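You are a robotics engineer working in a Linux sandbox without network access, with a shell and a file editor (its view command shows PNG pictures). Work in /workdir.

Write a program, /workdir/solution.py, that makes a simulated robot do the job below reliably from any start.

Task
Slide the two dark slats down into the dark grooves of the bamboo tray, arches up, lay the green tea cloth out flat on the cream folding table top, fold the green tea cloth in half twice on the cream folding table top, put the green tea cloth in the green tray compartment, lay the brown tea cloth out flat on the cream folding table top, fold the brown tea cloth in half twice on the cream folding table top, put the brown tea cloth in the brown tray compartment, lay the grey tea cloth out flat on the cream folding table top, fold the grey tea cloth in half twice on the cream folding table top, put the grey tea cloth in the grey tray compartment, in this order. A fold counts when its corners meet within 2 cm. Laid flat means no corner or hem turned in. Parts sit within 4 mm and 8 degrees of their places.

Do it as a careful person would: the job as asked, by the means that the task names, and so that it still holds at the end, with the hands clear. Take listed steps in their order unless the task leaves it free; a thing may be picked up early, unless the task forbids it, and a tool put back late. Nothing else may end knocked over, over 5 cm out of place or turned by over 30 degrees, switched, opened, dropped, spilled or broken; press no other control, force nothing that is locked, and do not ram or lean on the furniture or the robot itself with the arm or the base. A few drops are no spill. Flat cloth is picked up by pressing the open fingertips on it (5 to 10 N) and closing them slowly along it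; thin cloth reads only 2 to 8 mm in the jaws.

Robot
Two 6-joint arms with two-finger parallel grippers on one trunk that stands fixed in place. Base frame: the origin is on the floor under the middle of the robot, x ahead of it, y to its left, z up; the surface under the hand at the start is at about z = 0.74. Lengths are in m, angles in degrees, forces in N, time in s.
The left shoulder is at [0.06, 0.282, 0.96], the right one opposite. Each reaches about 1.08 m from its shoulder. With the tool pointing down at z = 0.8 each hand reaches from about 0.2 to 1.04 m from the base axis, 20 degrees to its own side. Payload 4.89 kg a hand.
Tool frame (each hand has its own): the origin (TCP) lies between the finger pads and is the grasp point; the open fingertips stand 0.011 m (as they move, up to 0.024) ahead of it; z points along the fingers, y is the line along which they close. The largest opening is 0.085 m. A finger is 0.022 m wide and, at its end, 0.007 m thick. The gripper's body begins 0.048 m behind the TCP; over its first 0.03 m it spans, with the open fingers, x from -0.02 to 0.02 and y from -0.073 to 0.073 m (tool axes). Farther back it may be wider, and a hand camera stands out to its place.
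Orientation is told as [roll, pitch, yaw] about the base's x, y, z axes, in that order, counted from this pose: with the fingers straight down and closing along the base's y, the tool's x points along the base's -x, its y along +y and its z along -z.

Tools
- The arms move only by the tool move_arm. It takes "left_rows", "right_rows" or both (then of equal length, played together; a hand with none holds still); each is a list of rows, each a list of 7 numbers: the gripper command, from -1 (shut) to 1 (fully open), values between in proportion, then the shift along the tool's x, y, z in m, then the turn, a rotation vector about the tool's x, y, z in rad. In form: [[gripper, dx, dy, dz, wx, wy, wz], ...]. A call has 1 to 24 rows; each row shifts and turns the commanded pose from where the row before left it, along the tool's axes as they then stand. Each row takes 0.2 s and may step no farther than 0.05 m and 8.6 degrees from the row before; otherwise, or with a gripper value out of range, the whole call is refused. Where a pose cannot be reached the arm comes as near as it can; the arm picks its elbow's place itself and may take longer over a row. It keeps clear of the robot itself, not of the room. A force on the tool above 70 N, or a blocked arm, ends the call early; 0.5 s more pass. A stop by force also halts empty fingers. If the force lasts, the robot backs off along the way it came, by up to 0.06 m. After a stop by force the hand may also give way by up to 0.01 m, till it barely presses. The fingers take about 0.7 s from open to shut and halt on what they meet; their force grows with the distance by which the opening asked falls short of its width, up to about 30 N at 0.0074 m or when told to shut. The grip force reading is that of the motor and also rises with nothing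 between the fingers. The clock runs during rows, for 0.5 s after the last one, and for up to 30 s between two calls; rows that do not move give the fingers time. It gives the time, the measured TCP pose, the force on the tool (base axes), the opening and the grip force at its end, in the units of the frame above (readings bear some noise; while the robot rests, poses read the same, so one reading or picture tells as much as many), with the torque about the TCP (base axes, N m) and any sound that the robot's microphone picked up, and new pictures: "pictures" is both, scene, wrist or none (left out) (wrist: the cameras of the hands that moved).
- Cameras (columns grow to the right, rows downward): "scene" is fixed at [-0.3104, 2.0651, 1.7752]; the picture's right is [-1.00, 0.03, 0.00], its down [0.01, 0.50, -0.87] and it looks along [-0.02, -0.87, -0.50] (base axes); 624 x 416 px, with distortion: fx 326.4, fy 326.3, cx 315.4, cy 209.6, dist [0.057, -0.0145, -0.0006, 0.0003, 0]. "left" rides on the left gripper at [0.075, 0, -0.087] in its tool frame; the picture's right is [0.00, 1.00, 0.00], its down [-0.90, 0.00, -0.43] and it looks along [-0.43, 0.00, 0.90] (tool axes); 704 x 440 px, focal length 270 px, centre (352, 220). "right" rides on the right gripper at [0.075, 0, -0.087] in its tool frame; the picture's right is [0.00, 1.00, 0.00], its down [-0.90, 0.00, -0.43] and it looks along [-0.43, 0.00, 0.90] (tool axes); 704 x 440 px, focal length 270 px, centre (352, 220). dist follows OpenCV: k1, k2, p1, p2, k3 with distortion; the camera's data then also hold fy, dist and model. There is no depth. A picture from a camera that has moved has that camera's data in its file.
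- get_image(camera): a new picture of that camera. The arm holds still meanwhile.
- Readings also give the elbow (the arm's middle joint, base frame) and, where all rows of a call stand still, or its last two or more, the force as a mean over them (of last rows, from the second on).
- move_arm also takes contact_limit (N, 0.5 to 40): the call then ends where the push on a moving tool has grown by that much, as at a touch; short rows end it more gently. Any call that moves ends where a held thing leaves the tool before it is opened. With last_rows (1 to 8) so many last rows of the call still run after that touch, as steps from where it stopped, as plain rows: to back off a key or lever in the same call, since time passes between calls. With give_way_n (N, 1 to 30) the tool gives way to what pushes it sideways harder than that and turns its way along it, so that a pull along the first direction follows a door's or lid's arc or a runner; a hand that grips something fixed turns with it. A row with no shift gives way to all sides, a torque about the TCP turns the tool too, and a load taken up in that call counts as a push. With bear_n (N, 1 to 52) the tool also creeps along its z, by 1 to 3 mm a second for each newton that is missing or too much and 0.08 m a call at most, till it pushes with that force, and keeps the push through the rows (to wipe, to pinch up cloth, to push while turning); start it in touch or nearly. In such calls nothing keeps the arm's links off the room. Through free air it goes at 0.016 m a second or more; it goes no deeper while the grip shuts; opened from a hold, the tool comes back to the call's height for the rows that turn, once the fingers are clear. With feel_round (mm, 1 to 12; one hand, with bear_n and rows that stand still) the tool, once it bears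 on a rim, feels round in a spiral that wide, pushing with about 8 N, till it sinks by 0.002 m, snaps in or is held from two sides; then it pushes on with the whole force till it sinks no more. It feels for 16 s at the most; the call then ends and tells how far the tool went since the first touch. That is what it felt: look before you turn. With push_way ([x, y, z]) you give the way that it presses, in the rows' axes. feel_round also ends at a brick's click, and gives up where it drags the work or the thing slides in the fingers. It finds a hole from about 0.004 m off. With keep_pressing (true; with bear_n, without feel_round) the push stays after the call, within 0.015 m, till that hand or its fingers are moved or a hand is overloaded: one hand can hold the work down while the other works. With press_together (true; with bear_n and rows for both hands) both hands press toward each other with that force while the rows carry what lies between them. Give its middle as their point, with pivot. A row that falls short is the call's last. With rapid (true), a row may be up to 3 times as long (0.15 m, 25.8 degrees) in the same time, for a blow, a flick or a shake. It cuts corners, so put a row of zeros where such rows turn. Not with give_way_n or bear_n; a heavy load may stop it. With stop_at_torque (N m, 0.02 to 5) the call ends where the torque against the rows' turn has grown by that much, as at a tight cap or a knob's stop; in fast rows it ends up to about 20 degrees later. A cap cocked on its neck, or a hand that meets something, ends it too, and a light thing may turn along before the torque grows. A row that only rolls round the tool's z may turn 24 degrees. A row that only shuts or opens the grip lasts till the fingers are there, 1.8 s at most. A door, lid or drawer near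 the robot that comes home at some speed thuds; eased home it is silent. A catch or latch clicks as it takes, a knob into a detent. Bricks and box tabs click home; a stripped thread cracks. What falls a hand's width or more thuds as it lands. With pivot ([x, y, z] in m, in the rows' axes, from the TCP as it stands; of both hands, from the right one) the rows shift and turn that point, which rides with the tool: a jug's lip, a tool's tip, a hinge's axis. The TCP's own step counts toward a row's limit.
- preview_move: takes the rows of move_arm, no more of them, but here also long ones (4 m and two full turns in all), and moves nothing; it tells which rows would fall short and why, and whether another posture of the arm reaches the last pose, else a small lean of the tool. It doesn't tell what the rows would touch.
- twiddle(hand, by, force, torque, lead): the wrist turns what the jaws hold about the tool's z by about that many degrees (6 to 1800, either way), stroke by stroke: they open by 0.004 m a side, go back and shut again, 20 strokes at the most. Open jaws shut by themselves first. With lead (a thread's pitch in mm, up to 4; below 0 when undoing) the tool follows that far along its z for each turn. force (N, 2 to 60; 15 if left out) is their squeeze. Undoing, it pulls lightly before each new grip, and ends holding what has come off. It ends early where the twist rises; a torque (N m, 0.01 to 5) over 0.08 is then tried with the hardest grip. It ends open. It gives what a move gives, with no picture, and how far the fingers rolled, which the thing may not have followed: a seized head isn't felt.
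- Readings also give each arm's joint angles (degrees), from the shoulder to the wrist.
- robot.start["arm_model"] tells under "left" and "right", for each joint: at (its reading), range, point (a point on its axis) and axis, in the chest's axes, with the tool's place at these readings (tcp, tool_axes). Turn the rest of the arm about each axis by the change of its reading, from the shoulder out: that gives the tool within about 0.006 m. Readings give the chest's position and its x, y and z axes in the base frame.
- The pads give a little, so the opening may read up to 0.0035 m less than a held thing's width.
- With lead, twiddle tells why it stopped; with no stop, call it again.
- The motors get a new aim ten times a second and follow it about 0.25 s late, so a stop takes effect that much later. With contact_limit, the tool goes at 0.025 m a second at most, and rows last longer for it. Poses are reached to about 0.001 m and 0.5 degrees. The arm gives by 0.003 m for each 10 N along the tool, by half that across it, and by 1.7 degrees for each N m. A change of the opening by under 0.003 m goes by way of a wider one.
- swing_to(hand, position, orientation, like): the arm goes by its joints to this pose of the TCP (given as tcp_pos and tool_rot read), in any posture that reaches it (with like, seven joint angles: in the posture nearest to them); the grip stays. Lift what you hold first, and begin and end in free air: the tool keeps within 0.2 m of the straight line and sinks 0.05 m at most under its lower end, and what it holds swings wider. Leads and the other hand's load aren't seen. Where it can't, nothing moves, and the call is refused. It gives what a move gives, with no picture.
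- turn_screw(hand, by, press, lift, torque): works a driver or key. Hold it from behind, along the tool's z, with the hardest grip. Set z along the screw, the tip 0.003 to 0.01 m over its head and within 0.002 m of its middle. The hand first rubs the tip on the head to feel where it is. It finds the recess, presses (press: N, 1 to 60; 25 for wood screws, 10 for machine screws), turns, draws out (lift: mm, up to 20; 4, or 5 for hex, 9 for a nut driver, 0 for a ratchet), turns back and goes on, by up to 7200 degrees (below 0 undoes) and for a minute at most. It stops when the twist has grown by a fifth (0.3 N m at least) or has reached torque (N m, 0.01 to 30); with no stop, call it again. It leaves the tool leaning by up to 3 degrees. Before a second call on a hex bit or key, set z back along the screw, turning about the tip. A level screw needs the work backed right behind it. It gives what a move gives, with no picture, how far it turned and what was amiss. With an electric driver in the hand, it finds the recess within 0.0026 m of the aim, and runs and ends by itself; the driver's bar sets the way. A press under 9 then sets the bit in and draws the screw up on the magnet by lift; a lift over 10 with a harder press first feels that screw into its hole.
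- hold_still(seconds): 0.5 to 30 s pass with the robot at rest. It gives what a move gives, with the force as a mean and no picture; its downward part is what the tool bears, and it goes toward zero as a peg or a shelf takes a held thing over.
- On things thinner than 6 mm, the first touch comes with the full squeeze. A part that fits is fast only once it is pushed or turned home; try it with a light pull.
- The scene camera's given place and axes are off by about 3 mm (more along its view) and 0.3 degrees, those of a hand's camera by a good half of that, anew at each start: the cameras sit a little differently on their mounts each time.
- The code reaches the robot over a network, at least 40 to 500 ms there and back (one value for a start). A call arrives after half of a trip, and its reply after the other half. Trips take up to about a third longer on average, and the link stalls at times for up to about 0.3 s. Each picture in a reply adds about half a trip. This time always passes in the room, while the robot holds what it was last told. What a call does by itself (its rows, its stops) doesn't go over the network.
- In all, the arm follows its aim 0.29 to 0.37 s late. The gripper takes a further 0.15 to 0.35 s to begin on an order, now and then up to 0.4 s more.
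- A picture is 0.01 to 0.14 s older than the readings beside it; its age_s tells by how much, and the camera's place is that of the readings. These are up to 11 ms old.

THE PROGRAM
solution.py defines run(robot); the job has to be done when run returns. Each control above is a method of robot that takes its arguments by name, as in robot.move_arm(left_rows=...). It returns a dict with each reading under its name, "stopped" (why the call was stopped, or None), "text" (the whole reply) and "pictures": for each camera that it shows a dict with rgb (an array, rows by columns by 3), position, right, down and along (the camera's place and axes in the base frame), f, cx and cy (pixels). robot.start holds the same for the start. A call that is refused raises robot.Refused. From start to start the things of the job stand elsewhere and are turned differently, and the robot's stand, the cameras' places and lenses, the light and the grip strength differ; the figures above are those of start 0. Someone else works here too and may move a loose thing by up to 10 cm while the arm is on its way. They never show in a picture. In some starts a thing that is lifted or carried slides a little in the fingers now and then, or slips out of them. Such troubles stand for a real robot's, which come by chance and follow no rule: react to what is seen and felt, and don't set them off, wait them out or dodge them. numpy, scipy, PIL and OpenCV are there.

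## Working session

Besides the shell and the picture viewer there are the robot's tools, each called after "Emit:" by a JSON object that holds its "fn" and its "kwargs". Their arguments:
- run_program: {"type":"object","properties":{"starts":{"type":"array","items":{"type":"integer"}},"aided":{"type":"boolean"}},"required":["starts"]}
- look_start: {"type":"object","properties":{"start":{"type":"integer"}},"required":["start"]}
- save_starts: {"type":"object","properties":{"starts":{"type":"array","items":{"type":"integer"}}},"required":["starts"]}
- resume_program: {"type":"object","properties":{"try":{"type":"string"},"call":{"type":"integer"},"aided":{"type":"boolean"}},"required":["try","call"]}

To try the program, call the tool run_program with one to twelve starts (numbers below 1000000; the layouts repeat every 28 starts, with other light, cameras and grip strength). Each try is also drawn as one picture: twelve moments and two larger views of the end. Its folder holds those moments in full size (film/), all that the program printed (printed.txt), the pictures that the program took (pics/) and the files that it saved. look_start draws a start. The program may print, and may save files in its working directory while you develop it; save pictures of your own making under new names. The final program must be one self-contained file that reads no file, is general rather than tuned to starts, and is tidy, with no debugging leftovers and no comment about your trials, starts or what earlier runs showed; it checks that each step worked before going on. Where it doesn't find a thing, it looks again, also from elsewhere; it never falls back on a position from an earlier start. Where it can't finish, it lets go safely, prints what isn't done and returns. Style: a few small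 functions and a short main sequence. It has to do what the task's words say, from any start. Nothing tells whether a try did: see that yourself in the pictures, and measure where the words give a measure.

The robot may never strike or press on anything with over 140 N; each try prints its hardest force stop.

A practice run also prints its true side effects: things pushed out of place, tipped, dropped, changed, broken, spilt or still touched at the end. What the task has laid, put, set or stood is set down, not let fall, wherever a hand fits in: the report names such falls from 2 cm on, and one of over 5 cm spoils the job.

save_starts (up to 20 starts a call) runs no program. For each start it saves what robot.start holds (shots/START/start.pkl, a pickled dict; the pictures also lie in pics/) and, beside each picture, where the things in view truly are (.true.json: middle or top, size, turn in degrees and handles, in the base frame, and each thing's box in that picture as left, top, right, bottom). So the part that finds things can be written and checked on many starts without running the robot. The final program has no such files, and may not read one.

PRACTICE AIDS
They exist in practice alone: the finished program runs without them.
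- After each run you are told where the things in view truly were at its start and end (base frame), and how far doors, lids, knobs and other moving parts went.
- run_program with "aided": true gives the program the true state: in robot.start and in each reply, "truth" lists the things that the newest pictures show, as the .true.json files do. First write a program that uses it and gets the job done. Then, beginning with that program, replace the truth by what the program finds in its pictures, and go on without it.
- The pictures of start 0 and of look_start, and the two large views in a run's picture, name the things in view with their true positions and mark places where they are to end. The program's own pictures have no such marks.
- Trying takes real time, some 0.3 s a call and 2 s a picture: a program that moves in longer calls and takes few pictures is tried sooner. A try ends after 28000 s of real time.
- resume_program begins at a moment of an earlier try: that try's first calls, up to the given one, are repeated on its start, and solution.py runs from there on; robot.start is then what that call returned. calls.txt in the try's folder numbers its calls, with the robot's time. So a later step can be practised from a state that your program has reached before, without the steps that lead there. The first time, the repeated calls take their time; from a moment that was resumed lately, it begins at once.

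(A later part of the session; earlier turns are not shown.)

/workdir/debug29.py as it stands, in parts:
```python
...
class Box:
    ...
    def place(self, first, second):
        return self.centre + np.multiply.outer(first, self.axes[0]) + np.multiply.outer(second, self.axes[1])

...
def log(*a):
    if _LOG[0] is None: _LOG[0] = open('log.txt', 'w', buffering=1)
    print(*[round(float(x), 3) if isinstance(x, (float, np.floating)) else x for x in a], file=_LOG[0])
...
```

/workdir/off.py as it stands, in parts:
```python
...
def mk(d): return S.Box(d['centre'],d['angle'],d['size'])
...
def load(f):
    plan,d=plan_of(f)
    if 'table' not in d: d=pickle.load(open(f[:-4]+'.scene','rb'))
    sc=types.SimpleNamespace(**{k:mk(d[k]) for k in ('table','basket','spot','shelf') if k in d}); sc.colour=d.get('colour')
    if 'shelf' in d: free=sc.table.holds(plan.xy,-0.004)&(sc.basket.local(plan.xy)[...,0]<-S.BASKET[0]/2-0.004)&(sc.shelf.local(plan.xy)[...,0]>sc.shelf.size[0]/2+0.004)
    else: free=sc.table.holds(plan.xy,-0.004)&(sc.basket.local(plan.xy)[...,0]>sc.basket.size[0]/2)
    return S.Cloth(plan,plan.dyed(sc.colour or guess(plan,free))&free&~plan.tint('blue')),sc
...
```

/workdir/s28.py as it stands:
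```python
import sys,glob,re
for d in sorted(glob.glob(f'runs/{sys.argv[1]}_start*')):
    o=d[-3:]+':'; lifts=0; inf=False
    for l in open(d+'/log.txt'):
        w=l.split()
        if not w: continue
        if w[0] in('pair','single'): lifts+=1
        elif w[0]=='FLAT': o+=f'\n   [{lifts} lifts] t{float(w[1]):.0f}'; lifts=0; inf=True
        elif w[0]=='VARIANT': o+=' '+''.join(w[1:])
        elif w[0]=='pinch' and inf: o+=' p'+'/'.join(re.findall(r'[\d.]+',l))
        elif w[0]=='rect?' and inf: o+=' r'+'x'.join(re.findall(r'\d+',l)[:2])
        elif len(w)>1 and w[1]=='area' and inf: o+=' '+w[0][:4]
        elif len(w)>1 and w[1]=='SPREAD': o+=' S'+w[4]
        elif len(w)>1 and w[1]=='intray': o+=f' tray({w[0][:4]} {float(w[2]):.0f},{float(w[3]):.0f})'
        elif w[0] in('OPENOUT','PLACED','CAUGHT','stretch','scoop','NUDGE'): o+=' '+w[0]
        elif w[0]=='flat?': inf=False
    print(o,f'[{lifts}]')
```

```bash
cd /workdir; cat dev/p2_scene.py dev/p3_clothsee.py; python3 s28.py 029 | head -80; nproc
```

```text
# ---------------------------------------------------------------- the basket

BASKET = (0.155, 0.52)
RIM = 0.035                         # its height


def plan_work(scene):
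    """Picks the place to fold at, where both hands reach, and the basket's two places: on it and aside."""
    table, tray = scene.table, scene.tray
    wall, front = table.local(tray.centre)[0] + tray.size[0] / 2, table.size[1] / 2
    scene.spot = Box(table.place(wall + 0.06 + SIDE / 2, front - 0.07 - SIDE / 2), table.angle, (SIDE, SIDE))
    scene.near, scene.aside = (Box(table.place(wall + gap + BASKET[0] / 2, front - 0.02 - BASKET[1] / 2), table.angle, BASKET)
                               for gap in (0.055, 0.44))
    scene.shelf = Box(table.place(wall - 0.1, 0), table.angle, (0.2, table.size[1]))
    scene.park = {'left': pose(scene.spot.place(0.2, 0.17), 0.22, table.angle - 180),
                  'right': pose(scene.spot.place(-0.3, -0.08), 0.13, table.angle)}


def find_basket(arms, scene, xy):
    """Looks at the basket from above, and again from over its middle if it lies elsewhere."""
    for _ in range(4):
        plan = look(arms, 'left', xy, 0.46, scene.table.angle - 180, 0.36, RIM, 0.0015,
                    {'right': scene.park['right']} if arms.gap['right'] else None)
        blue = cluster(plan.tint('blue') & scene.table.holds(plan.xy, 0.03), 40)
        if blue.any():
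            basket = box_round(plan.xy[blue], scene.table.angle)
            log(plan.name, 'basket', scene.table.local(basket.centre), basket.angle, basket.size)  #dbg
            if np.allclose(basket.size, BASKET, atol=0.02) and dist(basket.centre, xy) < 0.06:
                scene.basket = basket
                return plan
            xy = basket.centre
    raise Trouble('the basket is not to be seen')


def slide_basket(arms, scene, goal, side, along):
    """Takes the basket by its left (1) or right (-1) wall and slides it over the table to that box."""
    there = lambda: dist(scene.basket.centre, goal.centre) < 0.02 and abs(scene.basket.angle - goal.angle) < 4
    if arms.gap['right']:
        arms.travel({'right': scene.park['right']})
    for _ in range(4):
        if not there():
            grips = [pose(box.place(side * (BASKET[0] / 2 - 0.002), along), RIM - 0.016, box.angle - 90)
                     for box in (scene.basket, goal)]
            arms.travel({'left': grips[0]}, {'left': 0.02})
            if arms.move({'left': [raised(grips[0], 0.03), grips[0]]}, step=0.03):
                arms.grip(['left'], 0)
                if holding(arms, ['left']):
                    arms.move({'left': grips[1:]}, step=0.025, turn=2)
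                    scene.basket = goal
                arms.grip(['left'], 0.02)
        plan = find_basket(arms, scene, scene.basket.centre)
        if there():
            return plan
    raise Trouble('the basket cannot be slid')


def corner_pose(scene, tip):
    """The right hand's pose for pinching up that corner inside the basket, or None."""
    basket = scene.basket
    inward = np.sign(basket.axes @ heading(tip.inward))
    place = basket.local(tip.xy) + inward * (0.014, 0.024)
    if abs(place[1]) < BASKET[1] / 2 - 0.045:
        xy = basket.place(np.clip(place[0], -0.052, 0.052), place[1])
        return next((p for p in (raised(tilted(xy, basket.angle, tilt), 0.004) for tilt in range(0, 20, 3))
                     if reaches('right', p)), None)


def take_from_basket(arms, scene):
    """Pinches up the cloth by its plainest corner; gives the bearing from that corner into the cloth, or None."""
    whole = slide_basket(arms, scene, scene.near, -1, 0.13)
    cells = heap_cells(scene, whole)
    if not cells.any():
        return None
    xy = whole.xy[cells].mean(0)
    close = look(arms, 'right', xy, 0.3, scene.basket.angle, 0.2, 0.005, others={'left': scene.park['left']})
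    cloths = [Cloth(plan, heap_cells(scene, plan)) for plan in (close, Plan(whole.pic, whole.covered, xy, 0.2, 0.005))]
    tips = [tip for cloth in cloths if cloth.outline is not None for tip in cloth.sharp_points()]
    for tip in sorted(tips, key=lambda tip: 0.1 * scene.misses * RANDOM.normal() - tip.score):
        goal = corner_pose(scene, tip)
        if goal is not None:
            draw(close.name, cloths[0], [goal], tips); log(close.name, 'fetch', scene.colour, tip.score, scene.basket.local(tip.xy))  #dbg
            return tip.inward if pinch(arms, {'right': goal}, gap=0.03) else None


def heap_cells(scene, plan):
    cells = blob(plan.tint(scene.colour) & scene.basket.holds(plan.xy, -0.004), round(0.008 / plan.cell), 2)
    return cells & (cells.sum() * plan.cell ** 2 > 0.003)


def take_stray(arms, scene):
    """Looks over the tray and the table for the cloth and pinches it up where no wall is near; False if it isn't seen."""
    tray = scene.tray
    for place in ((0.05, scene.places[scene.colour]), (0.25, 0.1), (0.2, -0.15)):
        plan = look(arms, 'right', tray.place(*place), 0.4, tray.angle, 0.35, FLOOR, others={'left': scene.park['left']})
        local, patch = tray.local(plan.xy), Box(tray.place(0, scene.places[scene.colour]), tray.angle, PAD)
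        cells = plan.dyed(scene.colour) & plan.tint(scene.colour) & scene.table.holds(plan.xy, -0.004)
        cells &= ~patch.holds(plan.xy, 0.004) | grown(stripes(plan) & patch.holds(plan.xy, -0.006), 25)
        depth = ndimage.distance_transform_edt(blob(cells, 5, 4))
        free = ~tray.holds(plan.xy, 0.028) | (np.abs(local[..., 0]) < 0.055) & (np.abs(wrap(local[..., 1], PITCH)) < 0.05)
        free &= ~scene.basket.holds(plan.xy, 0.028) & (np.linalg.norm(plan.xy - SHOULDER['right'][:2], axis=2) < 0.95)
        if (depth * free).max() > 12:
            xy = plan.xy.reshape(-1, 2)[np.argmax(depth * free)]
            goal = in_reach('right', pose(xy, 0.004 + FLOOR * tray.holds(xy), bearing(xy - SHOULDER['right'][:2])))
            log(plan.name, 'stray', tray.local(xy))  #dbg
            pinch(arms, {'right': goal})
            return True
    return False


def fetch(arms, scene):
    """Lifts the cloth out of the basket, or from where it has got to, and draws it out on the cleared table."""
    for scene.misses in range(6):
        is_new, scene.is_new = scene.is_new, False
        if is_new or heap_cells(scene, find_basket(arms, scene, scene.basket.centre)).any():
            inward = take_from_basket(arms, scene)
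        else:
            slide_basket(arms, scene, scene.aside, -1, 0.13)
            inward = None
            free_fingers(arms, scene)
            if not take_stray(arms, scene):
                return []
        if holding(arms, ['right']) and not arms.gap['right']:
            path = hang(arms, scene, 'right', inward)
            if holding(arms, ['right']):
                slide_basket(arms, scene, scene.aside, -1, 0.13)
                return drag(arms, 'right', path)
    raise Trouble(f'the {scene.colour} cloth cannot be picked up')


# ---------------------------------------------------------------- seeing cloth

SIDE = 0.245                        # of a tea cloth
STRIPE = 0.0175                     # from a hem to the stripe along it


def grain(lines):
    """A complex number: its size, up to 1, tells how parallel the lines are; its angle is twice the bearing across them."""
    down, right = np.gradient(cv2.GaussianBlur(lines * 1., (0, 0), 2))
    slope = right + 1j * down
    return (slope ** 2).sum() / max(1e-9, (abs(slope) ** 2).sum())


class Tip:
    """A point of a cloth's outline; score tells how much it looks like a corner of the cloth itself."""

    def __init__(self, index, xy, inward, angle):
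        self.index, self.xy, self.inward, self.angle = index, xy, inward, angle
        self.score, self.held = 0., False


class Cloth:
    """What one picture shows of a cloth, given the cells that have its colour."""

    def __init__(self, plan, cells):
        self.plan, self.mask = plan, ndimage.binary_fill_holes(blob(cells, 7, 2))
        self.area = self.mask.sum() * plan.cell ** 2
        self.outline = plan.outline(self.mask) if self.area > 0.002 else None
        self.depth = cv2.distanceTransform(self.mask.astype(np.uint8), cv2.DIST_L2, 5) * plan.cell
        if self.outline is not None:
            ridges = cv2.morphologyEx(-plan.dark, cv2.MORPH_TOPHAT, disc(7))
            self.stripes = np.clip(ridges / max(0.1, np.percentile(ridges[self.mask], 95)) * 2 - 0.4, 0, 1)

    def corner_fit(self, xy, inward):
        """How well the picture of a corner, with its stripe, fits near that place and bearing."""
        run = np.arange(0.006, 0.043, 0.004)
        beside = lambda *offsets: np.array([[(a, b) for a in run] for b in offsets])
        edges = [np.concatenate([beside(b), beside(b)[..., ::-1]]) for b in (0.004, -0.004)]
        shifts = np.stack(np.meshgrid(*[np.arange(-0.004, 0.0041, 0.002)] * 2), -1).reshape(-1, 1, 1, 2)
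        best = (0, inward)
        for handed, turn, spread in product((1, -1), range(-15, 16, 5), (39, 45, 51)):
            frame = np.array([heading(inward + turn - spread * handed), heading(inward + turn + spread * handed)])
            read = lambda layer, lines: self.plan.at(layer, xy + shifts + lines @ frame)
            inside, outside = (read(self.depth, lines).clip(0, 0.001).mean((1, 2)) * 1000 for lines in edges)
            stripe = read(self.stripes, beside(STRIPE - 0.002, STRIPE + 0.002)).max(1).mean(1)
            plain = 1 - read(self.stripes, beside(0.006, STRIPE + 0.011, STRIPE + 0.02)).mean((1, 2))
            best = max(best, ((inside ** 3 * (1 - outside) ** 2 * stripe ** 2 * plain ** 3).max(), inward + turn))
        return best

    def point(self, index):
        back, ahead = (self.outline[(index + k) % len(self.outline)] - self.outline[index] for k in (-18, 18))
        angle = (bearing(ahead) - bearing(back)) % 360
        return Tip(index, self.outline[index], bearing(back) + angle / 2, angle)

    def sharp_points(self):
        points = [self.point(k) for k in range(len(self.outline))]
        angles = np.array([point.angle + 1e-6 * point.index for point in points])
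        tips = [points[k] for k in np.flatnonzero(angles == ndimage.minimum_filter1d(angles, 31, mode='wrap'))
                if angles[k] < 135]
        for tip in tips:
            tip.score, tip.inward = self.corner_fit(tip.xy, tip.inward)
        return tips

    def corners(self, angle):
        """The box round the cloth, and the points of the outline that lie farthest into its corners, in turn."""
        box = box_round(self.outline, angle)
        return box, [self.point(np.argmax(self.outline @ heading(box.angle + turn))) for turn in (135, 45, -45, -135)]

    def arc(self, a, b):
        """The shorter stretch of the outline between two of its points."""
        low, high = sorted((a.index, b.index))
        return min(self.outline[low:high + 1], np.vstack([self.outline[high:], self.outline[:low + 1]]), key=len)

    def bow(self, a, b):
        """How far the outline strays from the straight line between two of its points."""
        return np.abs((self.arc(a, b) - a.xy) @ heading(bearing(b.xy - a.xy) + 90)).max()

    def pinch_place(self, xy, across, gap, inset):
        """The place nearest to xy at which both open fingertips, closing along across, stand on cloth."""
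        places = xy + np.stack(np.meshgrid(*[np.arange(-0.05, 0.051, 0.0015)] * 2), -1).reshape(-1, 2)
        reach = (gap / 2 + 0.0035) * heading(across)
        depth = np.minimum(*(self.plan.at(self.depth, places + side * reach) for side in (1, -1)))
        return places[np.argmin(np.linalg.norm(places - xy, axis=1) + 20 * np.maximum(0, inset - depth))]
311:
   [10 lifts] t520 CH p2.5/1.8 k036 r265x133 S31 OPENOUT p2.5 k037 [11]
312:
   [3 lifts] t278 CS p2.2/2.4 k022 r254x129 S9 p3.6/2.4 k024 r139x131 S31 OPENOUT p2.2 k025
   [3 lifts] t490 CH p2.3/2.4 k034 r253x129 S5 p4.0/2.9 k036 r135x129 S27 OPENOUT p2.9 k037 [10]
313:
   [5 lifts] t375 CH p2.4/2.0 k031 r253x129 S5 p7.7/2.6 k032 r247x130 stretch k033 r250x129 S3 p3.2/2.9 k035 r127x132 S13 scoop p8.5 k038 r131x129 S10 scoop p8.2 k039 r127x133 S9 scoop p7.6 k040 r132x127 S9 scoop p2.3 k041 r131x126 S22 scoop p2.0 k042 r125x130 S25 OPENOUT p2.6 k043
   [6 lifts] t771 CS p2.0/2.2 k054 r258x128 S16 p7.3/2.3 k055 r251x127 S2 p3.8/2.6 k057 r128x131 S3 k060 r128x133 S5 scoop p3.6 tray(k061 133,0) r134x148 S47 OPENOUT p2.3 k062 [2]
314:
   [2 lifts] t312 CS p2.4/2.5 k026 r259x126 S19 p8.7/4.3 k027 r254x132 S8 p3.4/3.7 k029 r139x139 S28 OPENOUT p2.5 k030
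   [3 lifts] t549 CH p2.3/2.1 k041 r261x132 S22 p8.5/3.2 k042 r248x134 S14 p8.4/2.9 k043 r247x141 stretch k044 r255x139 S24 OPENOUT p3.8 p2.4 k045
   [4 lifts] t814 CS p2.5/2.3 k054 r257x129 S13 p3.7/1.9 k056 r133x136 S12 k059 r128x133 S9 scoop p2.6 k060 r126x135 S11 scoop p3.3 tray(k061 127,0) r126x135 S21 PLACED p2.1 k065
   [2 lifts] t1041 CH [0]
315:
   [3 lifts] t245 CH p2.4/2.5 k023 r254x127 S8 p3.5/3.9 k025 r132x140 S51 OPENOUT p2.3 k026
   [2 lifts] t387 CS p2.5/2.5 k030 r254x129 S8 p3.8/4.6 k032 r127x134 S24 OPENOUT p2.4 k033
   [3 lifts] t588 CH p2.4/2.5 k040 r254x130 S8 p8.3/2.4 k041 r245x130 stretch k042 r253x129 S5 p8.0/3.3 k043 r240x135 stretch k044 r249x130 S5 p6.1/3.0 k046 r135x135 S17 scoop p6.0 k049 r132x138 S22 scoop p2.6 k050 r132x140 S25 OPENOUT p2.6 k051
   [3 lifts] t876 CS p2.2/2.7 k058 r254x125 S9 p4.5/6.2 k060 r128x139 S15 k063 r127x139 S14 scoop p2.0 k064 r124x142 S23 scoop p1.9 k065 r125x144 S26 OPENOUT p2.4 k066 [0]
316:
   [2 lifts] t207 CS p2.0/2.3 k021 r262x130 S24 OPENOUT p3.3 p2.0 k022
   [2 lifts] t361 CH p2.5/2.2 k028 r255x132 S10 p7.1/4.1 k029 r240x130 stretch k030 r256x130 S12 p2.3/4.9 k031 r240x132 stretch k032 r255x129 S10 p3.0/3.3 k034 r144x135 S37 OPENOUT p2.4 k035
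   [6 lifts] t700 CS p2.6/2.2 k045 r262x134 S24 OPENOUT p2.0 k046 [5]
317:
   [8 lifts] t477 CH p2.7/2.4 k037 r252x127 S3 p5.6/3.0 k039 r128x137 S47 OPENOUT p6.2 p2.3 k040 [10]
318:
   [3 lifts] t273 CS p2.1/1.9 k024 r252x126 S5 p1.9/2.2 k025 r243x126 stretch k026 r252x123 S3 p8.5/4.1 k027 r247x124 stretch k028 r252x124 S4 p2.2/3.9 k029 r246x127 stretch k030 r252x125 S4 p6.9/3.3 k031 r246x123 stretch k032 r252x124 S5 p3.2/3.3 k034 r138x134 S40 OPENOUT p2.2 k035
   [2 lifts] t522 CH p2.5/2.0 k038 r252x126 S5 p4.7/3.0 k040 r131x131 S24 OPENOUT p2.0 k041
   [5 lifts] t797 CS p2.0/1.9 k051 r252x129 S4 p4.7/2.0 k053 r131x131 S8 k056 r130x132 S10 scoop p2.6 k057 r132x131 S10 scoop p3.3 tray(k058 134,0) r135x131 S16 PLACED [0]
319:
   [2 lifts] t214 CH p2.8/2.5 k022 r258x128 S15 p4.3/3.7 k024 r137x133 S33 OPENOUT p2.5 k025
   [2 lifts] t371 CS p2.7/2.4 k030 r253x129 S7 p8.4/4.2 k031 r235x128 stretch k032 r251x126 S3 p8.9/3.0 k033 r249x124 S-3 p8.2/3.9 k034 r233x125 stretch k035 r251x125 S2 p4.1/3.4 k037 r138x130 S35 OPENOUT p2.2 k038
   [3 lifts] t613 CH p2.8/2.8 k043 r254x129 S7 p9.6/1.9 k044 r240x130 stretch k045 r250x132 S9 p7.9/2.1 k046 r245x134 stretch k047 r250x132 S9 p3.0/3.1 k049 r139x132 S20 scoop p2.4 k052 r142x134 S7 scoop p3.5 tray(k053 141,0) r145x138 S42 OPENOUT p2.0 k054
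   [2 lifts] t861 CS p2.5/2.9 k059 r252x130 S5 p3.5/2.6 k061 r138x130 S3 k064 r137x132 S3 scoop p8.2 k065 r134x131 S3 scoop p8.9 k066 r130x134 S2 scoop p8.9 k067 r129x136 S7 scoop p3.3 tray(k068 135,0) r132x139 S5 PLACED [0]
320:
   [4 lifts] t276 CS p2.1/2.3 k026 r253x129 S6 p2.0/1.9 k027 r241x130 stretch k028 r249x131 S7 p4.7/1.9 k030 r124x136 S4 k033 r127x135 S5 scoop p2.9 tray(k034 138,0) r135x139 S19 PLACED p2.6 k038
   [4 lifts] t586 CH p1.9/2.3 k046 r252x124 S5 p3.9/2.9 k048 r126x130 S5 scoop p2.8 tray(k051 134,0) r133x137 S42 OPENOUT p1.8 k052
   [7 lifts] t952 CS p2.4/2.4 k069 r251x128 S3 p2.2/2.4 k070 r234x126 stretch k071 r250x128 S1 p3.8/2.4 k073 r138x134 S9 k076 r140x134 S8 scoop p2.0 k077 r138x137 S12 scoop p3.2 tray(k078 133,0) r142x142 S16 PLACED [0]
321:
   [2 lifts] t228 CH p2.0/1.9 k021 r254x127 S9 p5.9/2.9 k023 r139x126 S34 OPENOUT p2.3 k024
   [4 lifts] t494 CS p2.2/2.2 k034 r257x124 S14 p2.9/2.4 k036 r136x125 S15 k039 r135x126 S14 scoop p2.3 k040 r138x129 S7 scoop p3.3 tray(k041 129,0) r141x127 S25 PLACED p1.9 k045
   [3 lifts] t786 CH p2.5/2.2 k050 r250x129 S3 p3.8/2.2 k052 r137x133 S35 OPENOUT p2.6 k053
   [4 lifts] t1007 CS p1.8/2.7 k059 r253x125 S5 p3.9/1.8 k061 r132x132 S33 OPENOUT p1.6 k062 [0]
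322:
   [3 lifts] t252 CS p1.9/2.0 k022 r254x136 S17 p3.5/2.7 k024 r134x141 S10 k027 r134x142 S11 scoop p1.9 k028 r133x137 S36 OPENOUT p3.6 p3.1 p0.5 p2.6 k029
   [3 lifts] t511 CH p2.0/2.4 k036 r253x130 S7 p7.9/2.3 k037 r247x131 S6 p4.4/3.3 k039 r129x129 S8 scoop p8.5 k042 r127x132 S5 scoop p8.6 k043 r127x131 S7 scoop p8.6 k044 r127x132 S9 scoop p2.0 k045 r132x151 S51 OPENOUT p2.0 k046 [8]
2
```

```bash
cd /workdir; cp -r dev dev_bak19
python3 - <<'E'
import pickle,glob,re,numpy as np,json
import debug29 as S
from off import mk
d=pickle.load(open(sorted(glob.glob('runs/030_start323/k0*_left.pkl'))[0],'rb'))
for t in d['truth']: print({k:v for k,v in t.items() if k!='box'})
L={}
for r in sorted(glob.glob('runs/02[789]_start*')+glob.glob('runs/030_start*')):
    s=int(r.split('start')[1]); fs=sorted(glob.glob(r+'/*.scene'))
    if not fs: continue
    d=pickle.load(open(fs[0],'rb'))
    m=re.findall(r'tray \d \[\s*(\S+)\s+(\S+?)\s*\] (\S+)',open(r+'/log.txt').read())
    if not m: continue
    d['tray']=dict(centre=np.array([float(m[-1][0]),float(m[-1][1])])/1000,angle=float(m[-1][2]),size=S.TRAY)
    L[s%28]=d
pickle.dump(L,open('layouts.pkl','wb'))
UV=np.array([[1,1],[-1,1]])/2**.5
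for k,d in sorted(L.items()):
    t=mk(d['table']); sp=mk(d['spot']); e=sp.place(-0.04,0.1925)
    print(k,'tray',(UV@d['tray']['centre']).round(3),round(d['tray']['angle']),'edge',(UV@e).round(4),round(t.angle,2))
E
cat faketest.py | head -80
```

```text
{'name': 'bamboo tray', 'centre': [0.65, -0.229, 0.756], 'size': [0.182, 0.502, 0.032], 'yaw': -135.0, 'tilt': 0, 'foot_top_z': [0.74, 0.772]}
{'name': 'dark slat', 'centre': [0.592, -0.17, 0.768], 'size': [0.168, 0.005, 0.042], 'yaw': -135.0, 'tilt': 0, 'foot_top_z': [0.747, 0.789]}
{'name': 'dark slat', 'centre': [0.708, -0.287, 0.768], 'size': [0.168, 0.005, 0.042], 'yaw': -135.0, 'tilt': 0, 'foot_top_z': [0.747, 0.789]}
{'name': 'green tea cloth', 'centre': [0.615, 0.066, 0.758], 'corners': [[0.514, 0.068, 0.754], [0.622, -0.042, 0.749], [0.718, 0.068, 0.745], [0.613, 0.171, 0.745]], 'top_z': 0.789}
{'name': 'cream folding table top', 'top': [0.992, 0.152, 0.74], 'size': [1.259, 0.69], 'yaw': -135.0}
{'name': 'green tray compartment', 'top': [0.534, -0.112, 0.747], 'size': [0.16, 0.16], 'yaw': -135.0}
{'name': 'brown tea cloth', 'centre': [0.739, -0.056, 0.758], 'corners': [[0.626, -0.045, 0.745], [0.744, -0.157, 0.756], [0.845, -0.051, 0.745], [0.735, 0.054, 0.745]], 'top_z': 0.784}
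{'name': 'brown tray compartment', 'top': [0.65, -0.229, 0.747], 'size': [0.16, 0.16], 'yaw': -135.0}
{'name': 'grey tea cloth', 'centre': [0.864, -0.171, 0.761], 'corners': [[0.789, -0.131, 0.747], [0.874, -0.266, 0.753], [0.962, -0.178, 0.745], [0.862, -0.068, 0.745]], 'top_z': 0.79}
{'name': 'grey tray compartment', 'top': [0.767, -0.346, 0.747], 'size': [0.16, 0.16], 'yaw': -135.0}
{'name': 'narrow basket', 'centre': [0.737, -0.05, 0.757], 'size': [0.155, 0.52, 0.035], 'yaw': -134.0, 'tilt': 0, 'foot_top_z': [0.74, 0.775]}
0 tray [ 0.297 -0.621] 45 edge [ 0.53  -0.252] 45.06
1 tray [ 0.289 -0.529] 46 edge [ 0.521 -0.146] 45.27
2 tray [ 0.28  -0.577] 45 edge [ 0.513 -0.199] 45.14
3 tray [ 0.285 -0.603] 45 edge [ 0.517 -0.197] 45.29
4 tray [ 0.291 -0.635] 44 edge [ 0.523 -0.249] 45.24
5 tray [ 0.339 -0.632] 45 edge [ 0.57  -0.251] 45.55
6 tray [ 0.288 -0.626] 46 edge [ 0.52  -0.249] 45.64
7 tray [ 0.292 -0.606] 45 edge [ 0.524 -0.247] 45.42
8 tray [ 0.291 -0.629] 45 edge [ 0.524 -0.247] 45.16
9 tray [ 0.343 -0.586] 45 edge [ 0.577 -0.199] 44.96
10 tray [ 0.288 -0.607] 44 edge [ 0.522 -0.249] 44.95
11 tray [ 0.297 -0.538] 45 edge [ 0.529 -0.151] 45.29
12 tray [ 0.298 -0.571] 45 edge [ 0.531 -0.198] 45.05
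13 tray [ 0.282 -0.626] 44 edge [ 0.519 -0.246] 44.66
14 tray [ 0.347 -0.517] 45 edge [ 0.582 -0.148] 44.99
15 tray [ 0.297 -0.621] 45 edge [ 0.533 -0.247] 44.74
16 tray [ 0.298 -0.623] 45 edge [ 0.531 -0.25 ] 45.28
17 tray [ 0.289 -0.638] 46 edge [ 0.52  -0.251] 45.43
18 tray [ 0.294 -0.565] 45 edge [ 0.524 -0.199] 45.67
19 tray [ 0.296 -0.62 ] 45 edge [ 0.527 -0.249] 45.5
20 tray [ 0.291 -0.507] 46 edge [ 0.523 -0.153] 45.25
21 tray [ 0.293 -0.544] 45 edge [ 0.529 -0.148] 44.82
22 tray [ 0.288 -0.604] 45 edge [ 0.52  -0.252] 45.48
23 tray [ 0.289 -0.644] 46 edge [ 0.522 -0.246] 45.22
24 tray [ 0.292 -0.546] 44 edge [ 0.525 -0.149] 45.04
25 tray [ 0.298 -0.628] 45 edge [ 0.531 -0.249] 45.1
26 tray [ 0.286 -0.642] 45 edge [ 0.52  -0.248] 45.06
27 tray [ 0.338 -0.612] 46 edge [ 0.57  -0.253] 45.26
import sys; sys.path.insert(0,'/workdir')
import fake, solution as S, numpy as np, cv2, os, re
st=int(sys.argv[1])
R=fake.Fake(st); T=R.start['truth']
tr=[t for t in T if 'tray' in t['name']]
bk=[t for t in T if t['name']=='brown tea cloth'][0]
ty=[t for t in T if t['name'].endswith('tray')][0]
tray=S.Box(ty.get('centre',ty.get('top')),45,S.TRAY)
W={'basket':S.Box(bk.get('centre',bk.get('top')),45,S.BASKET),'cloth':None,'sc':None,'n':0,'in':[]}
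h=.1225
SH={'kite':[(-.045,-.21),(-.1,-.11),(.045,.12),(.07,-.16)],'tri':[(-h,-h),(-h,h),(h,-h)],'near':[(-h,-h),(-h,h),(.07,h),(h,.07),(h,-h)],'flat':[(-h,-h),(-h,h),(h,h),(h,-h)],
    'half':[(-h+.01,-.02),(-h+.01,.105),(h+.01,.105),(h+.01,-.02)],'quarter':[(-.04,-.02),(-.04,.1),(0.08,.1),(0.08,-.02)]}
COL={'green':(42,62,48),'brown':(72,49,41),'grey':(74,78,87)}
front=W['basket'].place(0,0.28)
def pic(p):
    im=np.full((440,704,3),50,np.uint8)
    q=lambda B,pts,z:[S.project(p,np.array([[*B.place(*x),z] for x in pts])).astype(np.int32)]
    rect=lambda a,b,u=0,v=0:[(u-a,v-b),(u-a,v+b),(u+a,v+b),(u+a,v-b)]
    F=S.Box(front,45,(1,1))
    for u in np.arange(-.6,.6,.05):
        for v in np.arange(-.665,0,.05):
            if (np.array([*F.place(u,v),.74])-p['position'])@p['along']>0.1: cv2.fillPoly(im,q(F,rect(.026,.025,u,v),.74),(160,160,160))
    if (np.array([*tray.centre,.74])-p['position'])@p['along']>0.15:
        cv2.fillPoly(im,q(tray,rect(.091,.251),.747),(170,140,87))
        for v,c in((.165,'green'),(0,'brown'),(-.165,'grey')):
            cv2.fillPoly(im,q(tray,rect(.0725,.0675,0,v),.747),COL[c])
            if c in W['in']:
                cv2.fillPoly(im,q(tray,rect(.061,.061,0,v),.747),tuple(1.3*x for x in COL[c]))
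                for k in(-.012,.04): cv2.fillPoly(im,q(tray,rect(.002,.06,k,v),.747),(150,150,150))
    B=W['basket']; cv2.fillPoly(im,q(B,rect(.0775,.26),.775),(62,85,112))
    for v,c in((.17,'green'),(0,'brown'),(-.17,'grey')):
        if c not in W['in'] and not (W['cloth'] and W['sc'].colour==c): cv2.fillPoly(im,q(B,rect(.06,.06,0,v),.76),COL[c])
    if W['cloth']:
        B=W['sc'].spot; m=cv2.fillPoly(np.zeros((440,704),np.uint8),q(B,SH[W['cloth']],.742),1); c=np.zeros_like(im); c[:]=COL[W['sc'].colour]
        c0=np.mean(SH['quarter'],0)
        for r in ([rect(.125,.002,0,v) for v in np.linspace(-.104,.104,5)] if W['cloth']!='quarter' else [rect(.1,.002,c0[0],c0[1]+v) if c0[1]>0.06 else rect(.002,.1,c0[0]+v,c0[1]) for v in(-.012,.04)]): cv2.fillPoly(c,q(B,r,.742),(150,150,150))
        im[m>0]=c[m>0]
    return im
R.pic=pic
def after(name,f):
    g=getattr(S,name)
    def w(*a,**k):
        r=g(*a,**k); W['sc']=a[1] if hasattr(a[1],'spot') else W['sc']; f(*a); return r
    setattr(S,name,w)
g0=S.find_basket
def fb(A,sc,xy):
    if sc.basket: W['basket']=sc.basket
    return g0(A,sc,xy)
S.find_basket=fb
after('fetch',lambda *a:W.update(cloth='kite'))
after('lift_by_one',lambda *a:W.update(cloth='kite'))
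after('lift_by_two',lambda *a:W.update(cloth={'kite':'tri','tri':'near','near':'flat','flat':'flat'}[W['cloth']]))
def ld(A,g,line,new,*a):
    W['cloth']={'flat':'half','half':'quarter'}[W['cloth']]
    if W['cloth']=='quarter': SH['quarter']=[W['sc'].spot.local(new.place(*p)) for p in((0,-.06),(0,.06),(.12,.06),(.12,-.06))]
after('release_fold',ld)
after('put_in_tray',lambda *a:(W.update(cloth=None),W['in'].append(a[1].colour)))
after('fold_first',lambda *a:0)
after('open_out',lambda *a:(W.update(cloth='kite'),a[1].colour in W['in'] and W['in'].remove(a[1].colour)))
f2=S.look_at_square
def las(A,sc,hand,xy,angle):
    SH['quarter']=[sc.spot.local(xy)+p for p in((-.06,-.06),(-.06,.06),(.06,.06),(.06,-.06))]; return f2(A,sc,hand,xy,angle)
S.look_at_square=las
S.seat_slats=lambda *a:None
w0=R.move_arm
def mv(**k):
    r=w0(**k)
    if W['cloth'] in ('quarter','half') and r['right_width']<0.003: r['right_width']=0.003
    return r
R.move_arm=mv
if len(sys.argv)>2:
    ic=S.is_caught; S.is_caught=lambda *a: ic(*a) or True
    ff=S.fold_first
    def f1(A,sc,c): S.free_fingers(A,sc); return ff(A,sc,c)
    S.fold_first=f1
if os.environ.get('REDO'):
    ap=S.approved; cnt=[0]
    def ap2(A,sc,c,a):
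        cnt[0]+=1; return ap(A,sc,c,0.05 if cnt[0] in(1,3,6,7) else a)
    S.approved=ap2
```

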